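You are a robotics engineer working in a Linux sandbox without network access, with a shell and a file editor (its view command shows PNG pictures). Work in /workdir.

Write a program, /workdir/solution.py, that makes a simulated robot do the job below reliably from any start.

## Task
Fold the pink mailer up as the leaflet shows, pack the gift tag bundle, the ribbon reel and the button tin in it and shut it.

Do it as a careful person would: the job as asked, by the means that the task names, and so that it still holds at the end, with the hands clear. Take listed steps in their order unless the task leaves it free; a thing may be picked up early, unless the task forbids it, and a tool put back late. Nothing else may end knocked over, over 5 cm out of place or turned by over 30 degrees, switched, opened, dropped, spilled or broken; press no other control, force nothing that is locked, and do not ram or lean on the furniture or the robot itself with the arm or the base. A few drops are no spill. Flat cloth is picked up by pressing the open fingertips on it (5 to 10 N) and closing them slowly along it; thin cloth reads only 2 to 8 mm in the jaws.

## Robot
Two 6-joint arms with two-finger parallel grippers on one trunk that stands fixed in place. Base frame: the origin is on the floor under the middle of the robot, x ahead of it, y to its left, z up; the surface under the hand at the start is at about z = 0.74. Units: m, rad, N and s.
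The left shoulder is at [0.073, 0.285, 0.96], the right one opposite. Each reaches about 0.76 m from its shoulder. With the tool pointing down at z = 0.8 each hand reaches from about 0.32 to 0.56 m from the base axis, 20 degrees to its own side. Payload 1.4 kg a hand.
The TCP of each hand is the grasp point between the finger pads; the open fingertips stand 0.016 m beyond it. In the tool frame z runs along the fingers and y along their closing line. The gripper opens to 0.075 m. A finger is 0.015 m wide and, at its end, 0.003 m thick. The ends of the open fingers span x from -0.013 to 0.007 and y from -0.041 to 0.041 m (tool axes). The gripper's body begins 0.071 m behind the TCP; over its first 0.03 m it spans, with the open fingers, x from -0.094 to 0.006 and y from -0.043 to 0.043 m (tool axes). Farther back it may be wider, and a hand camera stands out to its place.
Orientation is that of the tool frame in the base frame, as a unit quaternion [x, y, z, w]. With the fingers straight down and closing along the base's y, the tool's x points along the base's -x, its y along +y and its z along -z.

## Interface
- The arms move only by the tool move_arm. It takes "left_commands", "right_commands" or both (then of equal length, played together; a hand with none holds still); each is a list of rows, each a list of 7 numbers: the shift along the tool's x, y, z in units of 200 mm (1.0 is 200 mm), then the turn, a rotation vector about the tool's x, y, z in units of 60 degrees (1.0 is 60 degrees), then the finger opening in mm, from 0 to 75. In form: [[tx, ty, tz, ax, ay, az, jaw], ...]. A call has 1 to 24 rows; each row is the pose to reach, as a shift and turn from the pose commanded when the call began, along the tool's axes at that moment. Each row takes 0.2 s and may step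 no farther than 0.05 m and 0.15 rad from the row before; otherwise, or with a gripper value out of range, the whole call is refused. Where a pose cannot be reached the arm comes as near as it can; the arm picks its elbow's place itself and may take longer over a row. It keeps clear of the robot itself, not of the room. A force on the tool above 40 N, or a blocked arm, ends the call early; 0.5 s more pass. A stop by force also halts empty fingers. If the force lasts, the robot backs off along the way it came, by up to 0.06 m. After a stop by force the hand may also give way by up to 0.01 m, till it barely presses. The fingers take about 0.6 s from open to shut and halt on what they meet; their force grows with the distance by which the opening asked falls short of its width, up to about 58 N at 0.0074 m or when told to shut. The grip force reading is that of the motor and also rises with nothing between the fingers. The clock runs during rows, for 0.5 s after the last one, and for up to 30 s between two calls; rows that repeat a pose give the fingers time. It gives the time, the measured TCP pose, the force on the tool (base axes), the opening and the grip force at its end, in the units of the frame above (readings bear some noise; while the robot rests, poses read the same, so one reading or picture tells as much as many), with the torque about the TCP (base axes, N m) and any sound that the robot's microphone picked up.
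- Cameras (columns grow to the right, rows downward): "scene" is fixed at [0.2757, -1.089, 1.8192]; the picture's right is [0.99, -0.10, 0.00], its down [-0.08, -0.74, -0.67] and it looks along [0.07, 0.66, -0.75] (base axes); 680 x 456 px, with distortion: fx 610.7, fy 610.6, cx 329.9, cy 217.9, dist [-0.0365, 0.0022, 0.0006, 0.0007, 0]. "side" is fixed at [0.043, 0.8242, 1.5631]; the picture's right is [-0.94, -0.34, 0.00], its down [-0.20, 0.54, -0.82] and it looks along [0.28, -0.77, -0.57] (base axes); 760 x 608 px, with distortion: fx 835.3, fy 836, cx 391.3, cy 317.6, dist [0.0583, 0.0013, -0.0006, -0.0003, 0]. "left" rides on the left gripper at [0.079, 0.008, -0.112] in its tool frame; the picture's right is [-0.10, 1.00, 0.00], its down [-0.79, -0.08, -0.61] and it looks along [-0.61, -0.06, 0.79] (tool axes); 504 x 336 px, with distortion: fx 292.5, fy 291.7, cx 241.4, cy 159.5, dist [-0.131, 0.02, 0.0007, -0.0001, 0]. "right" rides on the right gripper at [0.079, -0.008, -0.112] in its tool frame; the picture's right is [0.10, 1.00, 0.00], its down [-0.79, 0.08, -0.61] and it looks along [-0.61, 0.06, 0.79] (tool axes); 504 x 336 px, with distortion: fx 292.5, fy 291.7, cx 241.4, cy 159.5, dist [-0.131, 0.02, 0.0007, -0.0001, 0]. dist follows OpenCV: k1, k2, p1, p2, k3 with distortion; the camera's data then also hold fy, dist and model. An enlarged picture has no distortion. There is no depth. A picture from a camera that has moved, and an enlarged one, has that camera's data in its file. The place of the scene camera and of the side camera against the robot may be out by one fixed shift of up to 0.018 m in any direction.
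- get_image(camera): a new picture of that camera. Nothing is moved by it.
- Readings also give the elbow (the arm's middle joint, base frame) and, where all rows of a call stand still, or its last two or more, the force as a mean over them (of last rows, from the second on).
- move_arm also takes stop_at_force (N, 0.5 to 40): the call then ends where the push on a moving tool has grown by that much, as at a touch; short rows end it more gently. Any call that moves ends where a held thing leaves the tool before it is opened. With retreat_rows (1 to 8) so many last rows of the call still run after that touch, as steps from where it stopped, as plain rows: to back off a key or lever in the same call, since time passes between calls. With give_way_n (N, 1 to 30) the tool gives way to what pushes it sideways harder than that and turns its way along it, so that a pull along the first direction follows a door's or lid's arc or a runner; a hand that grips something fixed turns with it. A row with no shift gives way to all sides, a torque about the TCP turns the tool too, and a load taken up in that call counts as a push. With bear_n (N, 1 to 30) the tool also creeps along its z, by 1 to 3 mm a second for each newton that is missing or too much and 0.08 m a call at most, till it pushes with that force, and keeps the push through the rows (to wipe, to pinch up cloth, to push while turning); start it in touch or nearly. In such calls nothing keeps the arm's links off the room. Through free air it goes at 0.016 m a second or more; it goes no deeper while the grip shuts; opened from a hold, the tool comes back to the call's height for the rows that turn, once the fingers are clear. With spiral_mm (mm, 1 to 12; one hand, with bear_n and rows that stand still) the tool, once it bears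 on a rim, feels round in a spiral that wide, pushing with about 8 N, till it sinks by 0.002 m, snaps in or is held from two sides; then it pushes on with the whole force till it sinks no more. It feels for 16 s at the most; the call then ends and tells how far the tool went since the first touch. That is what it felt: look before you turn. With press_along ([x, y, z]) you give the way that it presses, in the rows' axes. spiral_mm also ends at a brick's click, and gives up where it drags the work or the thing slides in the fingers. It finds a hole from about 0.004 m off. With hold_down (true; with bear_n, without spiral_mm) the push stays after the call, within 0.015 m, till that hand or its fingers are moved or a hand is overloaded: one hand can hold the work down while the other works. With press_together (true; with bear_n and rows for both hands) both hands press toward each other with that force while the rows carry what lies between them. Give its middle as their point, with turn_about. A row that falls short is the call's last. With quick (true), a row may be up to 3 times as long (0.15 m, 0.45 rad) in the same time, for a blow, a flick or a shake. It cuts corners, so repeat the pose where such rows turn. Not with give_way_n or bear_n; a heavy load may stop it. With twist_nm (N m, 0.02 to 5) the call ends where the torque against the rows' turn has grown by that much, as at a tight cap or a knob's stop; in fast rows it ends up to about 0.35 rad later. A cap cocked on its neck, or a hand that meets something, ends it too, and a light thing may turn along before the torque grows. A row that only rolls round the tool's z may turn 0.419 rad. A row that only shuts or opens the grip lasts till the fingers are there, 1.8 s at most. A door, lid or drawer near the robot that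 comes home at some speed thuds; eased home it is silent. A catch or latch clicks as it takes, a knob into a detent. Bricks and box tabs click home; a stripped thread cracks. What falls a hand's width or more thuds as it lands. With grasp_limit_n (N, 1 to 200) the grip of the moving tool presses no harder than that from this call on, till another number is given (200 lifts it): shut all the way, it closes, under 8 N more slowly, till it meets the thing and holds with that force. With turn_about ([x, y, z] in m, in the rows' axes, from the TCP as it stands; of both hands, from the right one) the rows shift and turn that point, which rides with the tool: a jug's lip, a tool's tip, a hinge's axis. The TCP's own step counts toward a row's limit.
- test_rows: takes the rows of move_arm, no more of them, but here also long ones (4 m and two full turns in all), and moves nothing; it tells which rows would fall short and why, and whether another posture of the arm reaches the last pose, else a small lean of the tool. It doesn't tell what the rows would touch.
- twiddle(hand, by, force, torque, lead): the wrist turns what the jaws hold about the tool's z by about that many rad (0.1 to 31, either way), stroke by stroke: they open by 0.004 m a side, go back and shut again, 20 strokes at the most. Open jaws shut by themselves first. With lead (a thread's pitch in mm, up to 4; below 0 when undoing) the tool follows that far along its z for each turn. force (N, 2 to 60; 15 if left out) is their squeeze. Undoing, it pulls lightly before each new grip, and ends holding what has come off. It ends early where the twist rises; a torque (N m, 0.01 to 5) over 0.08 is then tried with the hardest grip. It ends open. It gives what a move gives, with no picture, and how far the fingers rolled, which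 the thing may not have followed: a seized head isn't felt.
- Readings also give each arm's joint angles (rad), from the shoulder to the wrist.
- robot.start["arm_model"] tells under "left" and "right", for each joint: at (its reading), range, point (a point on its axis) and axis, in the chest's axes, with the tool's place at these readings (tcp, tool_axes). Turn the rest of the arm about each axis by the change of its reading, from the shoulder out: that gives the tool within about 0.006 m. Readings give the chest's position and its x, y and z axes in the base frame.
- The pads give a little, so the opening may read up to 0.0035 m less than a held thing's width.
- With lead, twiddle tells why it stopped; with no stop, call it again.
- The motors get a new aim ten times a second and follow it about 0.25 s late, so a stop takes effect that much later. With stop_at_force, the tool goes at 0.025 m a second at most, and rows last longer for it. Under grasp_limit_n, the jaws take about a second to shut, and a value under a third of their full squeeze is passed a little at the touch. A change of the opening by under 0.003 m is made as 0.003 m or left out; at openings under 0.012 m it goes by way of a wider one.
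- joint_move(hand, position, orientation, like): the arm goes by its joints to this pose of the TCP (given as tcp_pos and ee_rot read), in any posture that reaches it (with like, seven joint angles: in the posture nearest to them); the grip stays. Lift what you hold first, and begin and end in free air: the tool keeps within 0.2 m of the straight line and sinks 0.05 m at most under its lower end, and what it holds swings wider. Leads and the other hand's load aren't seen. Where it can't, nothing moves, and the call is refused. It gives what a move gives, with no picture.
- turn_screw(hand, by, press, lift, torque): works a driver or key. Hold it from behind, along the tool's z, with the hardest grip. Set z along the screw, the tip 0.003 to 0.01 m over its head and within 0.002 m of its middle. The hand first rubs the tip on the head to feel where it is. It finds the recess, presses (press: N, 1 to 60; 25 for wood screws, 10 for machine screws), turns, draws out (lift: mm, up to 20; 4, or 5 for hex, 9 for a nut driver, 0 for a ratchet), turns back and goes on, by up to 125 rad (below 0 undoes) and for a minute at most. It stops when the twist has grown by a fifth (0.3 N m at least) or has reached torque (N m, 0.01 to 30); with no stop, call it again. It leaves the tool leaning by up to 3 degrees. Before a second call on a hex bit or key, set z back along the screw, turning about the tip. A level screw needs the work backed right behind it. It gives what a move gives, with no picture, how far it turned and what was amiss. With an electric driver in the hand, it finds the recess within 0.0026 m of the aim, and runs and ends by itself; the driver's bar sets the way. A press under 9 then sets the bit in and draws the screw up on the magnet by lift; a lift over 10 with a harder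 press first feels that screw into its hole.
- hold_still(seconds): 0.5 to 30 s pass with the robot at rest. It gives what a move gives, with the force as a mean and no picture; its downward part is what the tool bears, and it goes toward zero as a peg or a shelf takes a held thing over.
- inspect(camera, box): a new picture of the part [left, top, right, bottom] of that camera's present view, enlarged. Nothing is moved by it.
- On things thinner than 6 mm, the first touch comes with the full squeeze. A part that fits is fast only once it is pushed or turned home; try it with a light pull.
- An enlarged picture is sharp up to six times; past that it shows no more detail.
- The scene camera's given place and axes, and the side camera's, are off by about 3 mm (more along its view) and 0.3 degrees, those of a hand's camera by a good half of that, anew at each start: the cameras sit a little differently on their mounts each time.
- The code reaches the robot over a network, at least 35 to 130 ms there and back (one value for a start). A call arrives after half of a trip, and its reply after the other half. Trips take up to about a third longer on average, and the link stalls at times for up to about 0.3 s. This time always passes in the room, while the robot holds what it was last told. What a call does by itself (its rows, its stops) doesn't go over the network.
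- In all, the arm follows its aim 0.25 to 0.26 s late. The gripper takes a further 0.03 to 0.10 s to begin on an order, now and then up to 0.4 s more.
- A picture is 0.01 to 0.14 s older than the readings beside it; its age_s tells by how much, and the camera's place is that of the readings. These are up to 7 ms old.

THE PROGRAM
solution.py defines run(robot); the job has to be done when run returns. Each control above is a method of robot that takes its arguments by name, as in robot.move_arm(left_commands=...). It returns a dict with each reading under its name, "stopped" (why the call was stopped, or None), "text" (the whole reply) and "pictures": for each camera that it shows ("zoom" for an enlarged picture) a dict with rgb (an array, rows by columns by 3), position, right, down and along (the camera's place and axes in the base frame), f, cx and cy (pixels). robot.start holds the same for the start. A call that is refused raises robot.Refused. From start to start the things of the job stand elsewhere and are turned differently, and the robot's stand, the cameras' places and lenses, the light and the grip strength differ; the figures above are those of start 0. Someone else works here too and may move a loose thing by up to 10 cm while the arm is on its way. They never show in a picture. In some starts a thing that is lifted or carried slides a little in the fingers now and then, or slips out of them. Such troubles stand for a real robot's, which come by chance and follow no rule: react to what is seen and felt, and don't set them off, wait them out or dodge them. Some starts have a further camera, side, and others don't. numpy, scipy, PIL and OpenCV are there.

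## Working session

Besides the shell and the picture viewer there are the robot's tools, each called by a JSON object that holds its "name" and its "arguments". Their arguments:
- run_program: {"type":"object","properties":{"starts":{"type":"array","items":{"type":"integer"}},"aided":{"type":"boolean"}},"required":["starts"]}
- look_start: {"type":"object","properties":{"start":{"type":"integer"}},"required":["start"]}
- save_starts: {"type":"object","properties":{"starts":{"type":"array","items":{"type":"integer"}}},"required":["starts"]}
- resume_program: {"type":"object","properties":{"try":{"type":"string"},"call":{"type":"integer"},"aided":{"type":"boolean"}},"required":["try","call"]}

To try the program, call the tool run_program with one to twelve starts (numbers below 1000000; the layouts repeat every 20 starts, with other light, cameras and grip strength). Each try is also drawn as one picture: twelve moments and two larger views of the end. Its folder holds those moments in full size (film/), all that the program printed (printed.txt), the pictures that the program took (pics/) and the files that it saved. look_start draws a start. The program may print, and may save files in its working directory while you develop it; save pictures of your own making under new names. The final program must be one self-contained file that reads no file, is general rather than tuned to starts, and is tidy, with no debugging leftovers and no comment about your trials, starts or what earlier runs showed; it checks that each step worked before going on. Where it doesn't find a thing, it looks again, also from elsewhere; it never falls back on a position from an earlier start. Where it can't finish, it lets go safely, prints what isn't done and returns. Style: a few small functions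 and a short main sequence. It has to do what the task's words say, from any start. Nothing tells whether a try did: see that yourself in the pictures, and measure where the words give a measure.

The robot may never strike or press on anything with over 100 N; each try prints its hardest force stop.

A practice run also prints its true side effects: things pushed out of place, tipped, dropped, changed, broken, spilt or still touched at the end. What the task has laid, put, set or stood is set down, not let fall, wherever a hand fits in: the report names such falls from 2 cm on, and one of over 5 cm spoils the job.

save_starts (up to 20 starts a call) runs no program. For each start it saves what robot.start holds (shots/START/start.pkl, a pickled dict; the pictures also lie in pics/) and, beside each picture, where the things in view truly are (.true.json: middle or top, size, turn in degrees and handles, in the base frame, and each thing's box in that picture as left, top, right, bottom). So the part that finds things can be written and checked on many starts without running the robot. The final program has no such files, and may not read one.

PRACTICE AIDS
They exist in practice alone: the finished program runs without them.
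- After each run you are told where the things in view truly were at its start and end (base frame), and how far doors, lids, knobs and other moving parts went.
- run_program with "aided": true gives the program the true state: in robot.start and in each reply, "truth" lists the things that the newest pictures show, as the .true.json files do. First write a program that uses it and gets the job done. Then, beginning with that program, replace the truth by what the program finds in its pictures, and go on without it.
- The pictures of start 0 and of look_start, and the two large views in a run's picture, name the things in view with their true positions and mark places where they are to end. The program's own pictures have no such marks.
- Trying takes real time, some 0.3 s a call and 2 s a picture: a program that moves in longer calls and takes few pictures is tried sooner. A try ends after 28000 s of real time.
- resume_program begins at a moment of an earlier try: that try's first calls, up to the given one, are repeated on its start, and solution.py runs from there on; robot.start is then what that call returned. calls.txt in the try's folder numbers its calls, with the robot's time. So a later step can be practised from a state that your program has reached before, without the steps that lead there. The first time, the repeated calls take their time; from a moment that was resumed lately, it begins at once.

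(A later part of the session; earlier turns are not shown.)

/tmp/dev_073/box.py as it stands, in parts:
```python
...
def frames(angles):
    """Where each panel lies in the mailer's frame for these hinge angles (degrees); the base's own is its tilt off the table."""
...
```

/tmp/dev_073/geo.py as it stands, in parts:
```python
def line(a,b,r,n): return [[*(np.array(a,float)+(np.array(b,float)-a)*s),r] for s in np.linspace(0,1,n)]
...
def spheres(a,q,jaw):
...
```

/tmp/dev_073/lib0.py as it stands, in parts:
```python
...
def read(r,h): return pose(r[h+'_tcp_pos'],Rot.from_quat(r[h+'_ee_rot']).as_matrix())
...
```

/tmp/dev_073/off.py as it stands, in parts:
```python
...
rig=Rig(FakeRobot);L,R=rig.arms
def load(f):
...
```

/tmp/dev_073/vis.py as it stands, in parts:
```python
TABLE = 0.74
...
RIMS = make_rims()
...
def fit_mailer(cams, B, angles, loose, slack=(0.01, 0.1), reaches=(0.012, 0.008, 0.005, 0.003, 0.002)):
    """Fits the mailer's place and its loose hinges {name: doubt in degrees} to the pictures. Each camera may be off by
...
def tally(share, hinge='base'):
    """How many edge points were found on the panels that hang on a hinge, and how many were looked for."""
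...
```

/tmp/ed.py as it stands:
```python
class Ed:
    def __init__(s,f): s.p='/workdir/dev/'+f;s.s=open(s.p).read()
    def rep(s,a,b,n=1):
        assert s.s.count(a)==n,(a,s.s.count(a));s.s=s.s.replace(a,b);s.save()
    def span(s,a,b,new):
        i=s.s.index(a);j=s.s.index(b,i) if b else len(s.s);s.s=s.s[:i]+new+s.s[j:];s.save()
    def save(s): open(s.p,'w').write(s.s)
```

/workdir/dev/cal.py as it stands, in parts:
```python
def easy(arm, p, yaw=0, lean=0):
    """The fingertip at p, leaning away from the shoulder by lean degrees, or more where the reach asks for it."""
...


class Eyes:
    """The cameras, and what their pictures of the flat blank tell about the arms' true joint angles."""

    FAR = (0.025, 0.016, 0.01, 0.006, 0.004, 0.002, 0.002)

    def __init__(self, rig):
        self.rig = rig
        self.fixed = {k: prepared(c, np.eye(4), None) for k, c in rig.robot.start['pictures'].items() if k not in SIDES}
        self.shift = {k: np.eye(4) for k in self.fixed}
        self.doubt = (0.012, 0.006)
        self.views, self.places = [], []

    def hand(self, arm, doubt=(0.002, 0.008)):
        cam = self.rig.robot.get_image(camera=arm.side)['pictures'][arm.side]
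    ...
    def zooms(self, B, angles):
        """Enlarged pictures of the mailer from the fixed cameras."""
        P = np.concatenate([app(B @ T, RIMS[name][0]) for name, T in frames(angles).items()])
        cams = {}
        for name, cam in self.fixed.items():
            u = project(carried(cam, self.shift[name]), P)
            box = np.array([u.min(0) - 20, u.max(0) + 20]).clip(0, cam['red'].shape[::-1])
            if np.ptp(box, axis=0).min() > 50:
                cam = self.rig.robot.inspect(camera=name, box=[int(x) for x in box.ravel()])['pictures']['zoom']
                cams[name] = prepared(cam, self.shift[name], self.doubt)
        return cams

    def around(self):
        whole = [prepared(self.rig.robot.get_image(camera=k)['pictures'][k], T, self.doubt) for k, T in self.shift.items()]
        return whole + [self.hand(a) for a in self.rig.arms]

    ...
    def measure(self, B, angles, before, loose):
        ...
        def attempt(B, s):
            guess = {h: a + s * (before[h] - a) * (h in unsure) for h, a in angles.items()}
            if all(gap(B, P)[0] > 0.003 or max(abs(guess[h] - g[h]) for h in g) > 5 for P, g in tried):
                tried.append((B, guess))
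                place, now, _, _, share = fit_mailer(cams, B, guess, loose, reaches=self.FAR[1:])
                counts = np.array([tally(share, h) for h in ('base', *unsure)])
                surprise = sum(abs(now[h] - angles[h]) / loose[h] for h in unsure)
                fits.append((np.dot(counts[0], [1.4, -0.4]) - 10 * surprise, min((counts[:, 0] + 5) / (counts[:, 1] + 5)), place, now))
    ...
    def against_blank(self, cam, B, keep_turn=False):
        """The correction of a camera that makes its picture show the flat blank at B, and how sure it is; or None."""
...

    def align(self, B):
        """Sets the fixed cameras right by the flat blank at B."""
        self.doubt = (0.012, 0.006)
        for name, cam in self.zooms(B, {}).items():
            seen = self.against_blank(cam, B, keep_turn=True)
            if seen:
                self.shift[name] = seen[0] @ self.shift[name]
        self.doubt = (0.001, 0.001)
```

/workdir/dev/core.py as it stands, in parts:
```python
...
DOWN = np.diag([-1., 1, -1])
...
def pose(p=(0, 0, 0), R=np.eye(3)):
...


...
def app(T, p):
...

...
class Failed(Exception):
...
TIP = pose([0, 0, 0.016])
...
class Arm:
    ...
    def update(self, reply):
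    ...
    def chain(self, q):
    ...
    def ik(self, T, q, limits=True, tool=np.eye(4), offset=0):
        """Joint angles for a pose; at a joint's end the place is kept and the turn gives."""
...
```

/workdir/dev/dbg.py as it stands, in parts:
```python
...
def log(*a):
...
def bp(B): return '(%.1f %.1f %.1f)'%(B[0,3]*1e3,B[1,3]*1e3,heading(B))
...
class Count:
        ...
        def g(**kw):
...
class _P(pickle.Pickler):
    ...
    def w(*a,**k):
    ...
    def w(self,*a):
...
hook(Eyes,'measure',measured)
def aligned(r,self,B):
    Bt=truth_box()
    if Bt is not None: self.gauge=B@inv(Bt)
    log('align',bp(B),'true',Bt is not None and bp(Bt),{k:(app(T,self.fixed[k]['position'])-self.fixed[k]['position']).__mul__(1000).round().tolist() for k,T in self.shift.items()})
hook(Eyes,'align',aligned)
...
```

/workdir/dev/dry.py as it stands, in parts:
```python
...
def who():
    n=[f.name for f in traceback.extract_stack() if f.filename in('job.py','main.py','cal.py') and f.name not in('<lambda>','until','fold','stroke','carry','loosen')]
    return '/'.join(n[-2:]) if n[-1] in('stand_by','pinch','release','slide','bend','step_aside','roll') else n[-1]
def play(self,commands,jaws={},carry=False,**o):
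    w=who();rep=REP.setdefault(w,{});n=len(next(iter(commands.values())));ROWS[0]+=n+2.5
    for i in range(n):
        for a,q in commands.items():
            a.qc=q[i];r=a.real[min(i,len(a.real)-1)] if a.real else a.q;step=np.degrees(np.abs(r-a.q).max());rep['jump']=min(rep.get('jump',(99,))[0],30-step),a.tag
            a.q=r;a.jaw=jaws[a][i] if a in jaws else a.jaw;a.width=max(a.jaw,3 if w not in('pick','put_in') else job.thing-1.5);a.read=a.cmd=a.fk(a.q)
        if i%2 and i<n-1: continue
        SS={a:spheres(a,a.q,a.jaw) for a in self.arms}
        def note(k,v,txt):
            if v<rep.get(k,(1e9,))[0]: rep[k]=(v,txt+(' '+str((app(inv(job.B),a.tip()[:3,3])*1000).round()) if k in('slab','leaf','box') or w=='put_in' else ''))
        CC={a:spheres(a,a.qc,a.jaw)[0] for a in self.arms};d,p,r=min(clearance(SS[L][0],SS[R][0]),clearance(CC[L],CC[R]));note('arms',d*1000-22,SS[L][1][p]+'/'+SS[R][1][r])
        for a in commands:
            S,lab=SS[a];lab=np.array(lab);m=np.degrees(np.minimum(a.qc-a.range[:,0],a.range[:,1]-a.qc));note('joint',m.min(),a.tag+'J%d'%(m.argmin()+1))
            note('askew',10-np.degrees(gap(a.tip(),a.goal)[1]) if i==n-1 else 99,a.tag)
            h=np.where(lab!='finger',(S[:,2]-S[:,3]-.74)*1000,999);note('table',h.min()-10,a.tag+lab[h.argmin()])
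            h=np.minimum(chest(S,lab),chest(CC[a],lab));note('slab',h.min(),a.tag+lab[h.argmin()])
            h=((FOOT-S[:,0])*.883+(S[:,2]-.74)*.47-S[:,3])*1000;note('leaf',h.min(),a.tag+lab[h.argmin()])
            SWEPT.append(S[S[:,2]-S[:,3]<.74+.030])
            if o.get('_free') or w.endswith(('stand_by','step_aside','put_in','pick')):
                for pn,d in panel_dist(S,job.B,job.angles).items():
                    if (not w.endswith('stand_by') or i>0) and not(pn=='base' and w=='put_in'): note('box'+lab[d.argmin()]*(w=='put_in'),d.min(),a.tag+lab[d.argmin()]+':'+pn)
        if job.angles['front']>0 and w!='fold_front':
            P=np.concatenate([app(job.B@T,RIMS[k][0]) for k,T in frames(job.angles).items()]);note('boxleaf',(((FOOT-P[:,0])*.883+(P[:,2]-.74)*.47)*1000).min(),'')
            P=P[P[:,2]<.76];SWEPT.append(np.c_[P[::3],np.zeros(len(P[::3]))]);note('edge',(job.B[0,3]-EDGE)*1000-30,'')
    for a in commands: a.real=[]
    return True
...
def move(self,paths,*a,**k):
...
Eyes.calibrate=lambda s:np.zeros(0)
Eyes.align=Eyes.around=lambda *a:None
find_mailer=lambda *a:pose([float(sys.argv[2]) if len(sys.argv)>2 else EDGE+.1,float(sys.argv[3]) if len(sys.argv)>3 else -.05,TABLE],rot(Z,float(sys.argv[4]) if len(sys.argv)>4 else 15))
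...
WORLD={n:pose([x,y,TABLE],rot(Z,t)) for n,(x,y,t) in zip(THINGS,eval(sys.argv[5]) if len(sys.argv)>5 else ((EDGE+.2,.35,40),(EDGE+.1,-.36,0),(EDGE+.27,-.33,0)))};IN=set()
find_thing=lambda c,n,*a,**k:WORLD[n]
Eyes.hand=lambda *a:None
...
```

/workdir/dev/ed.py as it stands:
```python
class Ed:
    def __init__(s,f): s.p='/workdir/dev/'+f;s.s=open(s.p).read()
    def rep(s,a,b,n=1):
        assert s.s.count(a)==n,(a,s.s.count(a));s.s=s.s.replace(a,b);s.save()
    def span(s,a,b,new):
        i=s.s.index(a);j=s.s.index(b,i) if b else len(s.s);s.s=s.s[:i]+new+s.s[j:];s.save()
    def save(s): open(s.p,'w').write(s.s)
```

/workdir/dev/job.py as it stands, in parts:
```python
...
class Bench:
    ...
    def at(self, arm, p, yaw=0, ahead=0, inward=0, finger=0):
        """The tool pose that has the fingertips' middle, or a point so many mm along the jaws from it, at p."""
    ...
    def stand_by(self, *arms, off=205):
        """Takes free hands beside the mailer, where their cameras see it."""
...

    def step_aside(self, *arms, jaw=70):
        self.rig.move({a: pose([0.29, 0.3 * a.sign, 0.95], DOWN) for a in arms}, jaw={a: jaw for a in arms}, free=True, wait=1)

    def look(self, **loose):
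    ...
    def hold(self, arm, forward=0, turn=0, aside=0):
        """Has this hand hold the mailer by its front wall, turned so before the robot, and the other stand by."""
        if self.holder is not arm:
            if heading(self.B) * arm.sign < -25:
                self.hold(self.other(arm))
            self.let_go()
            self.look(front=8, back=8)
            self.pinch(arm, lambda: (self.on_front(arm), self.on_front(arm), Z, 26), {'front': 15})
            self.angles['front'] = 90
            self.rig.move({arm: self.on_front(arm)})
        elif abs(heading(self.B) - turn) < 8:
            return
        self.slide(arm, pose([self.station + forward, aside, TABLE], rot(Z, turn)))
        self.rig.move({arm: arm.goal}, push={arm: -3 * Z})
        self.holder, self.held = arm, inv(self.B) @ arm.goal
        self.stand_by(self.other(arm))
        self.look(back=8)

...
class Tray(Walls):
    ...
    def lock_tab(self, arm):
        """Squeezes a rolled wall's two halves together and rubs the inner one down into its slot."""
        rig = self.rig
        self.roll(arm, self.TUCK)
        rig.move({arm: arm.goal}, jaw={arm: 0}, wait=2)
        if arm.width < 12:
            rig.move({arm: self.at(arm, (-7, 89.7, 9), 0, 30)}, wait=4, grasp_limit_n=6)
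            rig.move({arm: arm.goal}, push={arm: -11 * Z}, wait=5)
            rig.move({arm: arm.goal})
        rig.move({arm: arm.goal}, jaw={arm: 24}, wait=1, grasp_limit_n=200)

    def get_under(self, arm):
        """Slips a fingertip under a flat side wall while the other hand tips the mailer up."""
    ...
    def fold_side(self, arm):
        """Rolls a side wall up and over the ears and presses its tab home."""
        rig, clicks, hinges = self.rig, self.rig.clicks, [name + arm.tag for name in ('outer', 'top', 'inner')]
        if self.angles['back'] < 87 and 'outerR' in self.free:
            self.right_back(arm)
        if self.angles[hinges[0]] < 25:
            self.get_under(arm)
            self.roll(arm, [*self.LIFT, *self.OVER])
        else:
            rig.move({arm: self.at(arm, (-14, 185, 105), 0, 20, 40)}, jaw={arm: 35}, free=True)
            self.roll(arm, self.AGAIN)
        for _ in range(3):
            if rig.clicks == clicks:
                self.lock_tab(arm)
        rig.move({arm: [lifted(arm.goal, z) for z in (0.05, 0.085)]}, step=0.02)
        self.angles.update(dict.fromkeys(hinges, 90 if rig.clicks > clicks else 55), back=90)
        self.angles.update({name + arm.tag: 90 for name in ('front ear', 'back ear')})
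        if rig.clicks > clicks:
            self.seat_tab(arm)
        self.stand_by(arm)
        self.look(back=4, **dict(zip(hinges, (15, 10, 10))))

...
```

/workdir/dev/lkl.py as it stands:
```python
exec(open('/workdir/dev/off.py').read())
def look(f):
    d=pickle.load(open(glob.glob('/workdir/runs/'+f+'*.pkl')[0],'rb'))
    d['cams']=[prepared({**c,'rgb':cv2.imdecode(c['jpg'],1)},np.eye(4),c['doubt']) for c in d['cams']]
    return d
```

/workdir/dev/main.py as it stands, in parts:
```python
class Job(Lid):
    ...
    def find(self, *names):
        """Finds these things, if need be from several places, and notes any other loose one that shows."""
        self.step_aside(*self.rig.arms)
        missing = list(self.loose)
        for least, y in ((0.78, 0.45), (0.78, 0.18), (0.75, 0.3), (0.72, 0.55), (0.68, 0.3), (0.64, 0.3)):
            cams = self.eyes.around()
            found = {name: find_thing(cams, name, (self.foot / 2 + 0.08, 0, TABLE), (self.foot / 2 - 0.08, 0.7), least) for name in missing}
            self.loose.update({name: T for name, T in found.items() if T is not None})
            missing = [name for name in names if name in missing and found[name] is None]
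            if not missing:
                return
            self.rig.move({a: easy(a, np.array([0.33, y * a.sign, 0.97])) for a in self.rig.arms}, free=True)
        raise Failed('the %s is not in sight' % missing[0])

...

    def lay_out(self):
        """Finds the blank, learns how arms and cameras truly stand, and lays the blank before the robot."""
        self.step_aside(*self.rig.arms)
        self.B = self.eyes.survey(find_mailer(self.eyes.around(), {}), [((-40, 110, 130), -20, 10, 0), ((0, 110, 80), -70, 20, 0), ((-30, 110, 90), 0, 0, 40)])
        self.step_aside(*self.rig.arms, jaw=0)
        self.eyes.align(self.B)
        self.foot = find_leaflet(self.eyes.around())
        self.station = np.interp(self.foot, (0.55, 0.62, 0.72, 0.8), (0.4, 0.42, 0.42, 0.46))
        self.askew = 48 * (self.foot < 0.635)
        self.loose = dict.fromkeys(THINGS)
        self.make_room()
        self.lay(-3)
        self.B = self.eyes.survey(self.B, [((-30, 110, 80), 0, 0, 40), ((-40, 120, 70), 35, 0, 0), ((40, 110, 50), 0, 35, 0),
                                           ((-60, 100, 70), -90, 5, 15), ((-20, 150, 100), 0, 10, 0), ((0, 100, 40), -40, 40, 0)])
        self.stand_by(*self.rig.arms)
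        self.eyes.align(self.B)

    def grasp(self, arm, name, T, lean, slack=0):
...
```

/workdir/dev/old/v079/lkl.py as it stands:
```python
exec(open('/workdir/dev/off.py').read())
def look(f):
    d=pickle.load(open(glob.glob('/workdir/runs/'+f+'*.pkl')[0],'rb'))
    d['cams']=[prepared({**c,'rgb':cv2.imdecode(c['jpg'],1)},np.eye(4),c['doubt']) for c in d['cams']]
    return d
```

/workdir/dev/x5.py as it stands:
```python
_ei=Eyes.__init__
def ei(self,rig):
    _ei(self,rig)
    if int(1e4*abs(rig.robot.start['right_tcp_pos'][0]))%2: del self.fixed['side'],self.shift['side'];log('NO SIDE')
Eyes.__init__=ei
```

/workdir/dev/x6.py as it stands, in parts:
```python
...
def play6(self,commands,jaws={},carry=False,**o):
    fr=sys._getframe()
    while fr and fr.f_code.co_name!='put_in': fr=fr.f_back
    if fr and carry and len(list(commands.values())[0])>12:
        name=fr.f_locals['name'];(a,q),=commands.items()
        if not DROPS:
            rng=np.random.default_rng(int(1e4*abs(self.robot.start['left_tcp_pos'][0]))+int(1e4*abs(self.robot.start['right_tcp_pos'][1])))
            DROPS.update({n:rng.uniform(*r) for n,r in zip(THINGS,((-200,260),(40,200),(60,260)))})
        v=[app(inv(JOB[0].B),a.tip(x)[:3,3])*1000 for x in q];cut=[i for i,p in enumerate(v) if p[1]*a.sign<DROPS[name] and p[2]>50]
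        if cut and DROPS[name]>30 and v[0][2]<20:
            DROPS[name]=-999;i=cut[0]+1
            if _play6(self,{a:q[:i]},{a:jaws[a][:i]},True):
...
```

```bash
cd /workdir/dev; cat > t2.py <<'EOF'
exec(open('/workdir/dev/off.py').read())
import json
C={}
for f in glob.glob('/workdir/runs/0[789]*/pics/000_s*.json'):
    d=json.load(open(f));C[tuple(np.round(d['position'],3))]=f
C=np.array(list(C));print(len(C),C.min(0),C.max(0))
P=np.concatenate([app(pose([.38,0,TABLE])@T,RIMS[n][0][~RIMS[n][2]]) for n,T in frames({}).items()])[::4]
def occl(poses):
    S=[]
    for a,T in poses.items():
        q,e=a.ik(T,a.rest,tool=TIP);s,_=spheres(a,q,0);_,J,_=a.chain(q);S+=[s[::2],np.array(line(J[1],J[2],.05,7))]
        if e[0]>.002: print('unreach')
    S=np.vstack(S);out=[]
    for c in C:
        d=P-c;d/=np.linalg.norm(d,axis=1)[:,None];w=S[:,:3]-c;t=d@w.T
        out.append((((w**2).sum(1)-t**2)<(S[:,3]+.008)**2).any(1).mean())
    return np.array(out)
R={}
for name,(x,y,z) in dict(a=(.29,.3,.95),b=(.19,.55,.97),c=(.12,.55,.95),d=(.33,.55,.97),e=(.33,.15,.97),f=(.22,.3,.95),g=(.45,.45,.97),h=(.15,.6,.95),i=(.2,.45,.95)).items():
    R[name]=occl({a:easy(a,np.array([x,y*a.sign,z]),40*a.sign*(y>.5)) for a in rig.arms});print(name,(x,y,z),'mean %.2f >.4: %.2f'%(R[name].mean(),(R[name]>.4).mean()))
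for p in R:
    print(p,' '.join('%s:%.2f'%(q,(np.minimum(R[p],R[q])>.35).mean()) for q in R))
EOF
python3 t2.py
```

```text
198 [-0.54 -1.86  1.06] [0.77 1.64 2.29]
a (0.29, 0.3, 0.95) mean 0.28 >.4: 0.32
b (0.19, 0.55, 0.97) mean 0.22 >.4: 0.28
c (0.12, 0.55, 0.95) mean 0.16 >.4: 0.22
d (0.33, 0.55, 0.97) mean 0.22 >.4: 0.26
e (0.33, 0.15, 0.97) mean 0.15 >.4: 0.11
f (0.22, 0.3, 0.95) mean 0.25 >.4: 0.30
g (0.45, 0.45, 0.97) mean 0.26 >.4: 0.28
h (0.15, 0.6, 0.95) mean 0.18 >.4: 0.24
i (0.2, 0.45, 0.95) mean 0.26 >.4: 0.33
a a:0.38 b:0.09 c:0.06 d:0.19 e:0.12 f:0.30 g:0.28 h:0.05 i:0.17
b a:0.09 b:0.31 c:0.22 d:0.17 e:0.03 f:0.12 g:0.07 h:0.24 i:0.29
c a:0.06 b:0.22 c:0.23 d:0.11 e:0.03 f:0.07 g:0.07 h:0.22 i:0.21
d a:0.19 b:0.17 c:0.11 d:0.31 e:0.03 f:0.20 g:0.17 h:0.12 i:0.25
e a:0.12 b:0.03 c:0.03 d:0.03 e:0.15 f:0.10 g:0.09 h:0.01 i:0.04
f a:0.30 b:0.12 c:0.07 d:0.20 e:0.10 f:0.37 g:0.25 h:0.07 i:0.21
g a:0.28 b:0.07 c:0.07 d:0.17 e:0.09 f:0.25 g:0.38 h:0.06 i:0.15
h a:0.05 b:0.24 c:0.22 d:0.12 e:0.01 f:0.07 g:0.06 h:0.25 i:0.23
i a:0.17 b:0.29 c:0.21 d:0.25 e:0.04 f:0.21 g:0.15 h:0.23 i:0.40
```

```bash
cd /workdir/dev; cat > t3.py <<'EOF'
exec(open('/workdir/dev/lkl.py').read())
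import os,multiprocessing as mp
def one(f):
    d=pickle.load(open(f,'rb'))
    B,angles,before,loose=d['prior'];unsure=[h for h in loose if loose[h]>5]
    if not unsure or max(abs(before[h]-angles[h]) for h in unsure)<25: return None
    d=look(f[len('/workdir/runs/'):-4]);out=[]
    for s in(0,.25,.5,.75,1):
        guess={h:a+s*(before[h]-a)*(h in unsure) for h,a in angles.items()}
        place,now,_,_,share=fit_mailer(d['cams'],B,guess,loose,reaches=Eyes.FAR[1:])
        counts=np.array([tally(share,h) for h in('base',*unsure)])
        out.append((np.dot(counts[0],[1.4,-.4]),[abs(now[h]-angles[h])/loose[h] for h in unsure],max([abs(now[h]-d['at'][h]) for h in unsure if h in d['at']]+[-1]),{h:round(now[h]) for h in unsure}))
    return f,d['who'],out
fs=sorted(glob.glob('/workdir/runs/094*/look*.pkl'))
with mp.Pool(2) as p: R=[r for r in p.map(one,fs,4) if r]
pickle.dump(R,open('/tmp/R.pkl','wb'));print(len(R))
for f,who,out in R:
    picks=[int(np.argmax([o[0]-10*g(o[1]) for o in out])) for g in(sum,max,lambda s:min(max(s),3))]
    if len({str(out[k][3]) for k in picks})>1 or '192/look03' in f: print(f[14:-4],who,picks,[(round(o[0]),round(o[2])) for o in out],[out[k][3] for k in set(picks)])
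EOF
time OMP_NUM_THREADS=1 python3 t3.py
```

```text
106
094_start183/look0316 fold_side/look [0, 1, 1] [(289, -1), (324, -1), (248, -1), (154, -1), (175, -1)] [{'outerL': 90, 'innerL': 89, 'topL': 83}, {'outerL': 90, 'innerL': 67, 'topL': 68}]
094_start184/look0365 fold_side/look [0, 1, 1] [(207, 9), (241, 31), (93, 54), (61, 74), (86, 96)] [{'outerL': 92, 'innerL': 89, 'topL': 84}, {'outerL': 91, 'innerL': 67, 'topL': 70}]
094_start192/look0334 fold_side/look [0, 4, 4] [(-24, -1), (-76, -1), (-35, -1), (20, -1), (71, -1)] [{'outerL': 62, 'innerL': 53, 'topL': 52}, {'outerL': 1, 'innerL': 1, 'topL': 1}]
094_start194/look0276 fold_side/look [0, 1, 1] [(373, 11), (394, 32), (236, 54), (227, 75), (216, 97)] [{'outerL': 90, 'innerL': 88, 'topL': 78}, {'outerL': 87, 'innerL': 66, 'topL': 63}]
real	1m1.610s
user	2m0.875s
sys	0m0.449s
```

```bash
cd /workdir/dev; cat > e1.py <<'EOF'
from ed import Ed
c=Ed('cal.py')
c.rep("        self.doubt = (0.012, 0.006)\n        self.views","        self.doubt = dict.fromkeys(self.fixed, self.ROUGH)\n        self.views")
c.rep("    FAR = (0.025, 0.016, 0.01, 0.006, 0.004, 0.002, 0.002)\n","    FAR = (0.025, 0.016, 0.01, 0.006, 0.004, 0.002, 0.002)\n    ROUGH = (0.012, 0.006)\n")
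c.rep("self.shift[name], self.doubt)\n        return cams","self.shift[name], self.doubt[name])\n        return cams")
c.rep("['pictures'][k], T, self.doubt) for","['pictures'][k], T, self.doubt[k]) for")
c.rep("surprise = sum(abs(now[h] - angles[h]) / loose[h] for h in unsure)","surprise = max((abs(now[h] - angles[h]) / loose[h] for h in unsure), default=0)")
c.span("    def align(self, B):",None,'''    def align(self, B, names):
        """Sets these fixed cameras right by the flat blank at B; gives those that don't show enough of it."""
        self.doubt.update(dict.fromkeys(names, self.ROUGH))
        for name, cam in self.zooms(B, {}).items():
            seen = name in names and self.against_blank(cam, B, keep_turn=True)
            if seen:
                self.shift[name], self.doubt[name] = seen[0] @ self.shift[name], (0.001, 0.001)
        return [name for name in names if self.doubt[name] == self.ROUGH]
''')
j=Ed('job.py')
j.rep('''    def step_aside(self, *arms, jaw=70):
        self.rig.move({a: pose([0.29, 0.3 * a.sign, 0.95], DOWN) for a in arms}, jaw={a: jaw for a in arms}, free=True, wait=1)
''','''    def step_aside(self, *arms):
        self.rig.move({a: pose([0.29, 0.3 * a.sign, 0.95], DOWN) for a in arms}, jaw={a: 70 for a in arms}, free=True, wait=1)

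    def hover(self, y, yaw=0):
        """Takes both hands high over the table, so far to their sides, and turns their cameras toward the middle by yaw."""
        self.rig.move({a: easy(a, np.array([0.33, y * a.sign, 0.97]), -yaw * a.sign) for a in self.rig.arms}, free=True, wait=1)
''')
j.rep("        if self.holder is not arm:\n            if heading","        if self.holder is not arm or arm.width < 1:\n            if heading")
j.rep('''        """Squeezes a rolled wall's two halves together and rubs the inner one down into its slot."""''','''        """Squeezes a rolled wall's two halves together and rubs the inner one down into its slot. False if the fingers meet no such wall."""''')
j.rep("        if arm.width < 12:\n            rig.move({arm: self.at(arm, (-7, 89.7","        width = arm.width\n        if 5 < width < 12:\n            rig.move({arm: self.at(arm, (-7, 89.7")
j.rep("        rig.move({arm: arm.goal}, jaw={arm: 24}, wait=1, grasp_limit_n=200)\n","        rig.move({arm: arm.goal}, jaw={arm: 24}, wait=1, grasp_limit_n=200)\n        return width > 5\n")
j.rep("            if rig.clicks == clicks:\n                self.lock_tab(arm)\n","            if rig.clicks > clicks or not self.lock_tab(arm):\n                break\n")
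m=Ed('main.py')
m.span("        missing = list(self.loose)","        raise Failed('the %s is not in sight'",'''        missing, cams = list(self.loose), []
        for least, *view in ((0.78, 0.5, 80), (0.78, 0.18), (0.75, 0.45), (0.72, 0.25, 80), (0.68, 0.56, 60), (0.64, 0.3)):
            cams += self.eyes.around()
            found = {name: find_thing(cams, name, (self.foot / 2 + 0.08, 0, TABLE), (self.foot / 2 - 0.08, 0.7), least) for name in missing}
            self.loose.update({name: T for name, T in found.items() if T is not None})
            missing = [name for name in names if name in missing and found[name] is None]
            if not missing:
                return
            self.hover(*view)
''')
m.rep("        self.step_aside(*self.rig.arms, jaw=0)\n        self.eyes.align(self.B)\n","        self.align_cameras()\n        self.step_aside(*self.rig.arms)\n")
m.rep("        self.stand_by(*self.rig.arms)\n        self.eyes.align(self.B)\n","        self.align_cameras()\n")
m.rep("    def lay_out(self):",'''    def align_cameras(self):
        """Sets the fixed cameras right by the blank, moving the arms on while they hide it."""
        hidden = list(self.eyes.fixed)
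        for y in (0.16, 0.55, 0.3):
            if hidden:
                self.hover(y)
                hidden = self.eyes.align(self.B, hidden)

    def lay_out(self):''')
d=Ed('dbg.py')
d.rep("def aligned(r,self,B):","def aligned(r,self,B,names):")
d.rep("log('align',bp(B)","log('align',r,bp(B)")
d=Ed('x6.py')
d.rep(" and v[0][2]<20"," and v[0][2]<40")
d=Ed('x5.py')
d.rep("self.shift['side'];","self.shift['side'],self.doubt['side'];")
EOF
python3 e1.py; grep -n "step_aside\|jaw=0" job.py main.py | head -20; grep -n "self.left if self.askew\|if self.askew" job.py; python3 dry.py 0.555 2>&1 | tail -32
```

```text
job.py:63:    def step_aside(self, *arms):
job.py:237:            self.step_aside(self.right)
main.py:11:        self.step_aside(*self.rig.arms)
main.py:102:        self.step_aside(*self.rig.arms)
main.py:105:        self.step_aside(*self.rig.arms)
234:        rig, (arm, v) = self.rig, (self.left, -27) if self.askew else (self.right, 45)
236:        if self.askew:
Traceback (most recent call last):
  File "/workdir/dev/dry.py", line 77, in <module>
    SWEPT.clear();f();SW[name]=np.concatenate(SWEPT)
                  ~^^
  File "main.py", line 110, in lay_out
    self.make_room()
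    ~~~~~~~~~~~~~~^^
  File "main.py", line 90, in make_room
    self.until(clear, move_outermost, 'there is no room to fold', tries=7)
    ~~~~~~~~~~^^^^^^^^^^^^^^^^^^^^^^^^^^^^^^^^^^^^^^^^^^^^^^^^^^^^^^^^^^^^
  File "job.py", line 101, in until
    if done():
       ~~~~^^
  File "main.py", line 81, in clear
    self.find(*THINGS)
    ~~~~~~~~~^^^^^^^^^
  File "main.py", line 14, in find
    cams += self.eyes.around()
TypeError: 'NoneType' object is not iterable
```

```bash
cd /workdir/dev; cat > e1.py <<'EOF'
from ed import Ed
m=Ed('main.py')
m.rep("        self.align_cameras()\n        self.step_aside(*self.rig.arms)\n","        self.align_cameras()\n")
m.rep("((0, 100, 40), -40, 40, 0)])\n        self.align_cameras()\n","((0, 100, 40), -40, 40, 0)])\n        self.align_cameras()\n        self.stand_by(*self.rig.arms)\n")
d=Ed('dry.py')
d.rep("Eyes.align=Eyes.around=lambda *a:None","Eyes.around=lambda *a:[]\nEyes.align=lambda s,B,n:n")
d.rep("find_thing=lambda c,n,*a,**k:WORLD[n]","find_thing=lambda c,n,*a,**k:None if len(a)>2 and a[2]>.65 else WORLD[n]")
d.rep("'step_aside','roll')","'step_aside','roll','hover')")
d.rep("a.width=max(a.jaw,3 if","a.width=max(a.jaw,9 if w=='lock_tab' else 3 if")
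EOF
python3 e1.py; for f in 0.555 0.75; do python3 dry.py $f 2>&1 | grep 'hover\|FAILED\|Halted\|rows\|lay_out\|survey\|step_aside'; done
```

```text
survey                     arms=6(finger/finger)
align_cameras/hover        joint=9(RJ4)
find/step_aside            joint=9(LJ4)
find/hover                 joint=9(LJ4)
rows 3061.5 -> 612.3000000000001 s
survey                     arms=1(finger/finger)
align_cameras/hover        joint=9(LJ4)
find/step_aside            joint=9(LJ4)
find/hover                 joint=9(LJ4)
rows 2832.5 -> 566.5 s
```

```bash
cd /workdir/dev; ls; wc -l core.py box.py vis.py items.py cal.py job.py main.py dbg.py x1.py x5.py x6.py; cat mk.sh
```

```text
bench.py
box.py
cal.py
core.py
dbg.py
dry.py
dryall.sh
e1.py
ed.py
geo.py
items.py
job.py
last.py
lay.py
lib0.py
lk.py
lkl.py
main.py
mk.sh
mont.py
off.py
old
pics.py
plot.py
pr.sh
t1.py
t2.py
t3.py
vis.py
vis0.py
x1.py
x2.py
x3.py
x4.py
x5.py
x6.py
  323 core.py
   31 box.py
  206 vis.py
  102 items.py
  136 cal.py
  632 job.py
  240 main.py
  146 dbg.py
    9 x1.py
    5 x5.py
   17 x6.py
 1847 total
#!/bin/bash
# dev build: mk.sh [extra.py ...]; final build: mk.sh final
cd /workdir/dev
if [ "$1" = final ]; then cat core.py box.py vis.py items.py cal.py job.py main.py > /workdir/solution.py
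else cat core.py box.py vis.py items.py cal.py job.py main.py dbg.py "$@" > /workdir/solution.py; fi
```

```bash
cd /workdir/dev; cat core.py box.py
```

```text
import re
from contextlib import suppress
import numpy as np
import cv2
from scipy.optimize import least_squares

X, Y, Z = np.eye(3)
SIDES = ('left', 'right')
DOWN = np.diag([-1., 1, -1])


def unit(v):
    v = np.asarray(v, float)
    return v / np.linalg.norm(v)


def expm(v):
    return cv2.Rodrigues(np.asarray(v, float))[0]


def logm(R):
    return cv2.Rodrigues(np.ascontiguousarray(R[:3, :3]))[0].ravel()


def rot(axis, deg):
    return expm(unit(axis) * np.radians(deg))


def pose(p=(0, 0, 0), R=np.eye(3)):
    T = np.eye(4)
    T[:3, :3], T[:3, 3] = R, p
    return T


def inv(T):
    return pose(-T[:3, :3].T @ T[:3, 3], T[:3, :3].T)


def app(T, p):
    return np.asarray(p, float) @ T[:3, :3].T + T[:3, 3]


def about(point, R):
    return pose(point - R @ point, R)


def nudge(x, centre=np.zeros(3)):
    return pose(x[:3]) @ about(centre, expm(x[3:6]))


def blend(A, B, s):
    return pose(A[:3, 3] + s * (B[:3, 3] - A[:3, 3]), A[:3, :3] @ expm(s * logm(inv(A) @ B)))


def gap(A, B):
    return np.linalg.norm(B[:3, 3] - A[:3, 3]), np.linalg.norm(logm(inv(A) @ B))


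def heading(T):
    return np.degrees(logm(T)[2])


def spread(poses, step, turn):
    """Places along a list of poses, counted in poses, that lie at most a step and a turn apart."""
    counts = [max(1, int(np.ceil(max(np.divide(gap(A, B), (step, turn))) - 1e-6))) for A, B in zip(poses, poses[1:])]
    return np.concatenate([i + np.arange(1, n + 1) / n for i, n in enumerate(counts)])


def between(poses, s):
    i = min(int(s), len(poses) - 2)
    return blend(poses[i], poses[i + 1], s - i)


def divide(A, targets, step, turn):
    return [between([A] + targets, s) for s in spread([A] + targets, step, turn)]


def quat_matrix(q):
    q = unit(q)
    return expm(unit(q[:3]) * 2 * np.arccos(np.clip(q[3], -1, 1)))


class Failed(Exception):
    pass


class Halted(Failed):
    pass


JOINTS = [0, 1, 3, 4, 5, 6]
STIFF = np.array([80., 80, 80, 10, 10, 10])
FLEX = np.array([0, 0.04, 0.06, 0.12, 0.12, 0])
BORNE = np.triu(np.ones((4, 4)))[[0, 0, 1, 2, 3, 3]] * [14.4, 9.6, 4.6, 9.3]
TIP = pose([0, 0, 0.016])
MARGIN = np.array([0.08, 0.08, 0.08, 0.15, 0.1, 0.1])


class Arm:
    load = np.zeros(6)

    def __init__(self, start, side):
        m = start['arm_model'][side]
        chest = np.array(start['chest position'])
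        self.side, self.tag, self.sign = side, side[0].upper(), 1 if side == 'left' else -1
        self.rest = np.radians([-10 * self.sign, 50, 90, 40, 90, 0])
        self.zero = np.array(m['at'])[JOINTS]
        self.range = np.array(m['range'])[JOINTS]
        self.points = np.array(m['point'])[JOINTS] + chest
        self.axes = np.array([unit(m['axis'][j]) for j in JOINTS])
        self.home = pose(np.array(m['tcp']) + chest, expm(logm(np.array(m['tool_axes']).T)))
        self.offset, self.seat = np.zeros(6), np.zeros(3)
        self.mount = np.eye(4)
        self.trim = np.zeros((2, 6))
        self.jaw = 1000 * start[side + '_finger_gap']
        self.update(start)
        self.cmd, self.qc = self.read.copy(), self.q.copy()
        self.goal = self.tip()

    def update(self, reply):
        s = self.side
        self.posture = dict(position=reply[s + '_tcp_pos'], orientation=reply[s + '_ee_rot'], like=reply[s + '_joint angles'])
        self.read = pose(reply[s + '_tcp_pos'], quat_matrix(reply[s + '_ee_rot']))
        self.q = np.array(reply[s + '_joint angles'])[JOINTS]
        self.q = (self.q + self.ik(self.read, self.q, limits=False)[0]) / 2
        self.force = np.array(reply[s + '_contact_force'])
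        self.width = 1000 * reply[s + '_finger_gap']

    def row(self, T, jaw):
        D = inv(self.cmd) @ T
        return [float(x) for x in (*D[:3, 3] / 0.2, *logm(D) / np.radians(60), np.clip(jaw, 0, 75))]

    def chain(self, q):
        T, P, A = np.eye(4), [], []
        for p, a, d in zip(self.points, self.axes, q - self.zero):
            P.append(app(T, p))
            A.append(T[:3, :3] @ a)
            T = T @ about(p, expm(a * d))
        return T @ self.home, np.array(P), np.array(A)

    def fk(self, q):
        return self.chain(q)[0]

    def ik(self, T, q, limits=True, tool=np.eye(4), offset=0):
        """Joint angles for a pose; at a joint's end the place is kept and the turn gives."""
        w = np.array([1, 1, 1, .03, .03, .03])
        lo, hi = self.range[:, 0] + MARGIN, self.range[:, 1] - MARGIN
        for _ in range(50):
            C, P, A = self.chain(q + offset)
            C = C @ tool
            e = np.r_[T[:3, 3] - C[:3, 3], logm(T[:3, :3] @ C[:3, :3].T)] * w
            J = np.vstack([np.cross(A, C[:3, 3] - P).T, A.T]) * w[:, None]
            d = np.linalg.solve(J.T @ J + 5e-6 * np.eye(6), J.T @ e)
            if limits:
                J[:, ((q <= lo) & (d < 0)) | ((q >= hi) & (d > 0))] = 0
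                d = np.linalg.solve(J.T @ J + 5e-6 * np.eye(6), J.T @ e)
            if np.abs(d).max() < 2e-4:
                break
            q = q + d * min(1, 0.3 / np.abs(d).max())
            if limits:
                q = np.clip(q, lo, hi)
        return q, (np.linalg.norm(e[:3]), np.linalg.norm(e[3:]) / w[3])

    def weight(self, q):
        """The moment of the arm's own weight on each joint."""
        T, P, A = self.chain(q)
        places = np.array([(P[1] + P[2]) / 2, (P[2] + P[3]) / 2, (P[3] + P[4]) / 2, app(T, [-.044, 0, -.11])])
        d = places - P[:, None]
        return ((A[:, 1:2] * d[..., 0] - A[:, :1] * d[..., 1]) * BORNE).sum(1)

    def bend(self, q):
        return self.offset + FLEX * self.weight(q) / STIFF

    def true(self, q):
        return pose(self.seat) @ self.fk(q + self.bend(q))

    def tip(self, q=None):
        return self.true(self.q if q is None else q) @ TIP

    def solve(self, T, q=None):
        q = self.q if q is None else q
        for _ in range(2):
            q, error = self.ik(pose(-self.seat) @ T, q, tool=TIP, offset=self.bend(q))
        return q, error

    def lag(self, q):
        """How far each joint trails its command, going down and going up; friction grows with the weight borne."""
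        width = np.array([0.38, 0.43, 0.4, 1.45, 1.2, 1.05]) + 0.125 * np.abs(self.weight(q)) * [0, 1, 1, 0, 0, 0]
        return np.radians(np.array([-width, width]) + [0, -0.12, -0.14, 0, 0, 0]) + self.trim

    def plan(self, path, push):
        """Joint commands that carry the fingertip along path despite the joints' friction."""
        out, q, at = [], self.q, self.q.copy()
        for T, F in zip(path, push):
            q, e = self.solve(T, q)
            if e[0] > 0.004 or e[1] > 0.6:
                raise Halted('the %s hand cannot reach %s' % (self.side, T[:3, 3].round(3)))
            s = np.clip((q - at) / np.radians(0.35), -1, 1)
            _, P, A = self.chain(q)
            load = (np.cross(A, T[:3, 3] - self.seat - P) @ F[:3] + A @ F[3:]) / STIFF * 1.12
            lag = self.lag(q)
            at = np.where(np.abs(s) == 1, q, at)
            out.append(q + lag.mean(0) + s * (lag[1] - lag[0]) / 2 + load)
        self.want, self.way, self.load = q, s, F
        return out


class Rig:
    def __init__(self, robot):
        self.robot = robot
        self.arms = [Arm(robot.start, s) for s in SIDES]
        self.clicks = 0

    def note(self, reply):
        for a in self.arms:
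            a.update(reply)
        self.clicks += 'click' in str(reply.get('heard'))

    def anchor(self, arm):
        """Makes the pose where a hand stands its commanded pose, which is unknown after a row fell short."""
        arm.cmd, arm.qc = arm.read.copy(), arm.q.copy()
        with suppress(self.robot.Refused):
            self.note(self.robot.joint_move(hand=arm.side, **arm.posture))

    def play(self, commands, jaws={}, carry=False, **options):
        """Sends joint commands {arm: [q, ...]} of equal length as rows. False: what was carried has slipped."""
        arms, commands = list(commands), {a: np.clip(q, *(a.range + [0.025, -0.025]).T) for a, q in commands.items()}
        todo = [{a: (a.fk(q[i]), jaws[a][i] if a in jaws else a.jaw) for a, q in commands.items()} for i in range(len(commands[arms[0]]))]
        while todo:
            rows, last = [], {a: a.cmd for a in arms}
            for i, aim in enumerate(todo):
                k = max(int(max(np.divide(gap(last[a], aim[a][0]), (0.049, 0.147)))) + 1 for a in arms)
                if len(rows) + k > 24:
                    break
                rows += [(i, {a: (blend(last[a], aim[a][0], (j + 1) / k), aim[a][1]) for a in arms}) for j in range(k)]
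                last = {a: aim[a][0] for a in arms}
            reply = self.robot.move_arm(**{a.side + '_commands': [a.row(*r[a]) for _, r in rows] for a in arms}, **options)
            self.note(reply)
            stop = reply['stopped'] or next((k for k in reply if 'out of reach' in k), None)
            done = min(int(re.search(r'row (\d+)', stop + ' row 99')[1]), len(rows)) if stop else len(rows)
            for a in arms:
                a.cmd, a.jaw = rows[done - 1][1][a]
                a.qc = commands[a][-1]
            todo = todo[rows[done - 1][0] + 1:]
            if stop:
                for a in self.arms:
                    if reply['stopped']:
                        a.cmd, a.qc = a.read.copy(), a.q.copy()
                    elif a in arms:
                        self.anchor(a)
                if carry or 'left the tool' not in stop:
                    for a in arms:
                        a.goal, a.load = a.tip(), np.zeros(6)
                    if 'left the tool' in stop:
                        return False
                    raise Halted('a move was cut short')
                if not todo:
                    return self.play({a: q[-1:] for a, q in commands.items()}, **options)
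        for a in arms:
            a.qc = commands[a][-1]
        return True

    def move(self, paths, step=0.035, turn=0.12, jaw={}, push={}, free=False, wait=0, **options):
        """Carries each arm's fingertip through its poses; jaw is an opening or one per pose, push a force on the work."""
        paths = {a: [a.goal] + (p if isinstance(p, list) else [p]) for a, p in paths.items()}
        places = {a: spread(p, step, turn) for a, p in paths.items()}
        n = max(map(len, places.values()))
        before, commands, jaws = {a: a.q for a in paths}, {}, {}
        for a, p in paths.items():
            s = np.interp(np.linspace(0, 1, n + 1)[1:], np.linspace(0, 1, len(places[a]) + 1), np.r_[0, places[a]])
            dense = [between(p, x) for x in s]
            loads = [a.load] + (push[a] if isinstance(push.get(a), list) else [push.get(a, np.zeros(6))] * (len(p) - 1))
            loads = np.array([np.r_[F, np.zeros(6 - len(F))] for F in loads])
            commands[a] = a.plan(dense, np.array([np.interp(s, range(len(p)), F) for F in loads.T]).T)
            j = jaw.get(a, a.jaw)
            jaws[a] = list(np.interp(s, range(len(p)), [a.jaw, *j])) if np.ndim(j) else [j] * n
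            commands[a] += commands[a][-1:] * wait
            jaws[a] += jaws[a][-1:] * wait
        for a, p in paths.items():
            a.goal = p[-1]
        ok = self.play(commands, jaws, **options)
        if ok and free:
            for a in paths:
                for j in np.flatnonzero((np.abs(a.way) == 1) & ((a.q - before[a]) * a.way > np.radians(0.3))):
                    k = int(a.way[j] > 0)
                    a.trim[k, j] += 0.15 * np.clip(a.qc[j] - a.q[j] - a.lag(a.q)[k, j], -0.01, 0.01)
        return ok

    def jaws(self, arm, opening, rows=2, **options):
        """Opens or shuts a hand where it stands."""
        self.play({arm: [arm.qc] * rows}, {arm: [opening] * rows}, **options)

    def settle(self, arms, tol=0.0015, tries=3):
        for _ in range(tries):
            off = [a for a in arms if gap(a.tip(), a.goal)[0] > tol]
            if not off:
                return
            commands = {}
            for a in off:
                T, P, A = a.chain(a.q + a.offset)
                p = a.tip()[:3, 3]
                J = np.cross(A, p - a.seat - P).T
                held, lag = a.qc - a.q, a.lag(a.q)
                e = a.solve(a.goal)[0] - a.q
                w = np.where(np.abs(e) > np.radians(0.2), 1, 0.05) * np.array([1, .6, .6, 1.5, 2, 0])
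                e = w * np.linalg.solve(J @ (J * w).T + 1e-4 * np.eye(3), a.goal[:3, 3] - p).dot(J)
                e *= min(1, 0.025 / np.abs(e).max())
                s = np.sign(e) * (np.abs(e) > np.radians(0.08))
                lead = np.where(s > 0, np.maximum(lag[1], held), np.minimum(lag[0], held))
                aim = np.where(s != 0, a.q + 0.75 * e + lead, a.q + 0.7 * held)
                commands[a] = [aim - 0.25 * s * np.abs(lead - held), aim]
            self.play(commands)


def project(cam, P):
    V = (np.asarray(P, float) - cam['position']) @ np.array([cam['right'], cam['down'], cam['along']]).T
    x, y = V[..., 0] / V[..., 2], V[..., 1] / V[..., 2]
    if 'dist' in cam:
        k1, k2, p1, p2, k3 = cam['dist']
        r = x * x + y * y
        g = 1 + k1 * r + k2 * r * r + k3 * r ** 3
        x, y = x * g + 2 * p1 * x * y + p2 * (r + 2 * x * x), y * g + p1 * (r + 2 * y * y) + 2 * p2 * x * y
    return np.stack([cam['f'] * x + cam['cx'], cam.get('fy', cam['f']) * y + cam['cy']], -1)


def mirrored(half):
    return half + [(u, -v) for u, v in half[::-1]]


CARD = 0.003
PANELS = {
    'base': (None, (51.3, 0), (-1, 0), mirrored([(-51.3, 93.2), (51.3, 93.2)])),
    'front': ('base', (-51.3, 0), (-1, 0), mirrored([(-94.2, 0), (-95.6, 5.3), (-99.4, 9.1), (-104.7, 10.5), (-104.7, 91), (-51.3, 91)])[:-1]),
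    'back': ('base', (51.3, 0), (1, 0), mirrored([(51.3, 91), (104.7, 91)])),
    'lid': ('back', (104.7, 0), (1, 0), mirrored([(104.7, 83), (205, 83)])),
    'flap': ('lid', (204, 0), (1, 0), mirrored([(204, 78), (230, 78), (241, 75), (249, 67), (252, 56)]))}
for tag, s in (('L', 1), ('R', -1)):
    ear = [(102.2, 90), (100.5, 112.7), (86, 138), (57.3, 138), (54.3, 134.3), (54.3, 90)]
    for name, parent, hinge, outline in (
            ('front ear', 'front', 90, [(-u, v) for u, v in ear]),
            ('back ear', 'back', 90, ear),
            ('outer', 'base', 93.2, [(-53.2, 93.2), (-53.2, 146.3), (53.2, 146.3), (53.2, 93.2)]),
            ('top', 'outer' + tag, 146.3, [(-49, 146.3), (-49, 153.3), (49, 153.3), (49, 146.3)]),
            ('inner', 'top' + tag, 153.3, [(-49, 153.3), (-46, 204.7), (46, 204.7), (49, 153.3)]),
            ('wing', 'lid', 82, [(108.7, 82), (111, 94.3), (119, 105), (133.8, 116.5), (150, 125.8), (183.5, 125.8), (198, 82)])):
        PANELS[name + tag] = (parent, (0, s * hinge), (0, s), [(u, s * v) for u, v in outline])


def frames(angles):
    """Where each panel lies in the mailer's frame for these hinge angles (degrees); the base's own is its tilt off the table."""
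    F = {}
    for name, (parent, hinge, out, _) in PANELS.items():
        F[name] = F.get(parent, np.eye(4)) @ about(np.r_[hinge, 1.5] / 1000, rot(np.cross([*out, 0], Z), angles.get(name, 0)))
    return F
```

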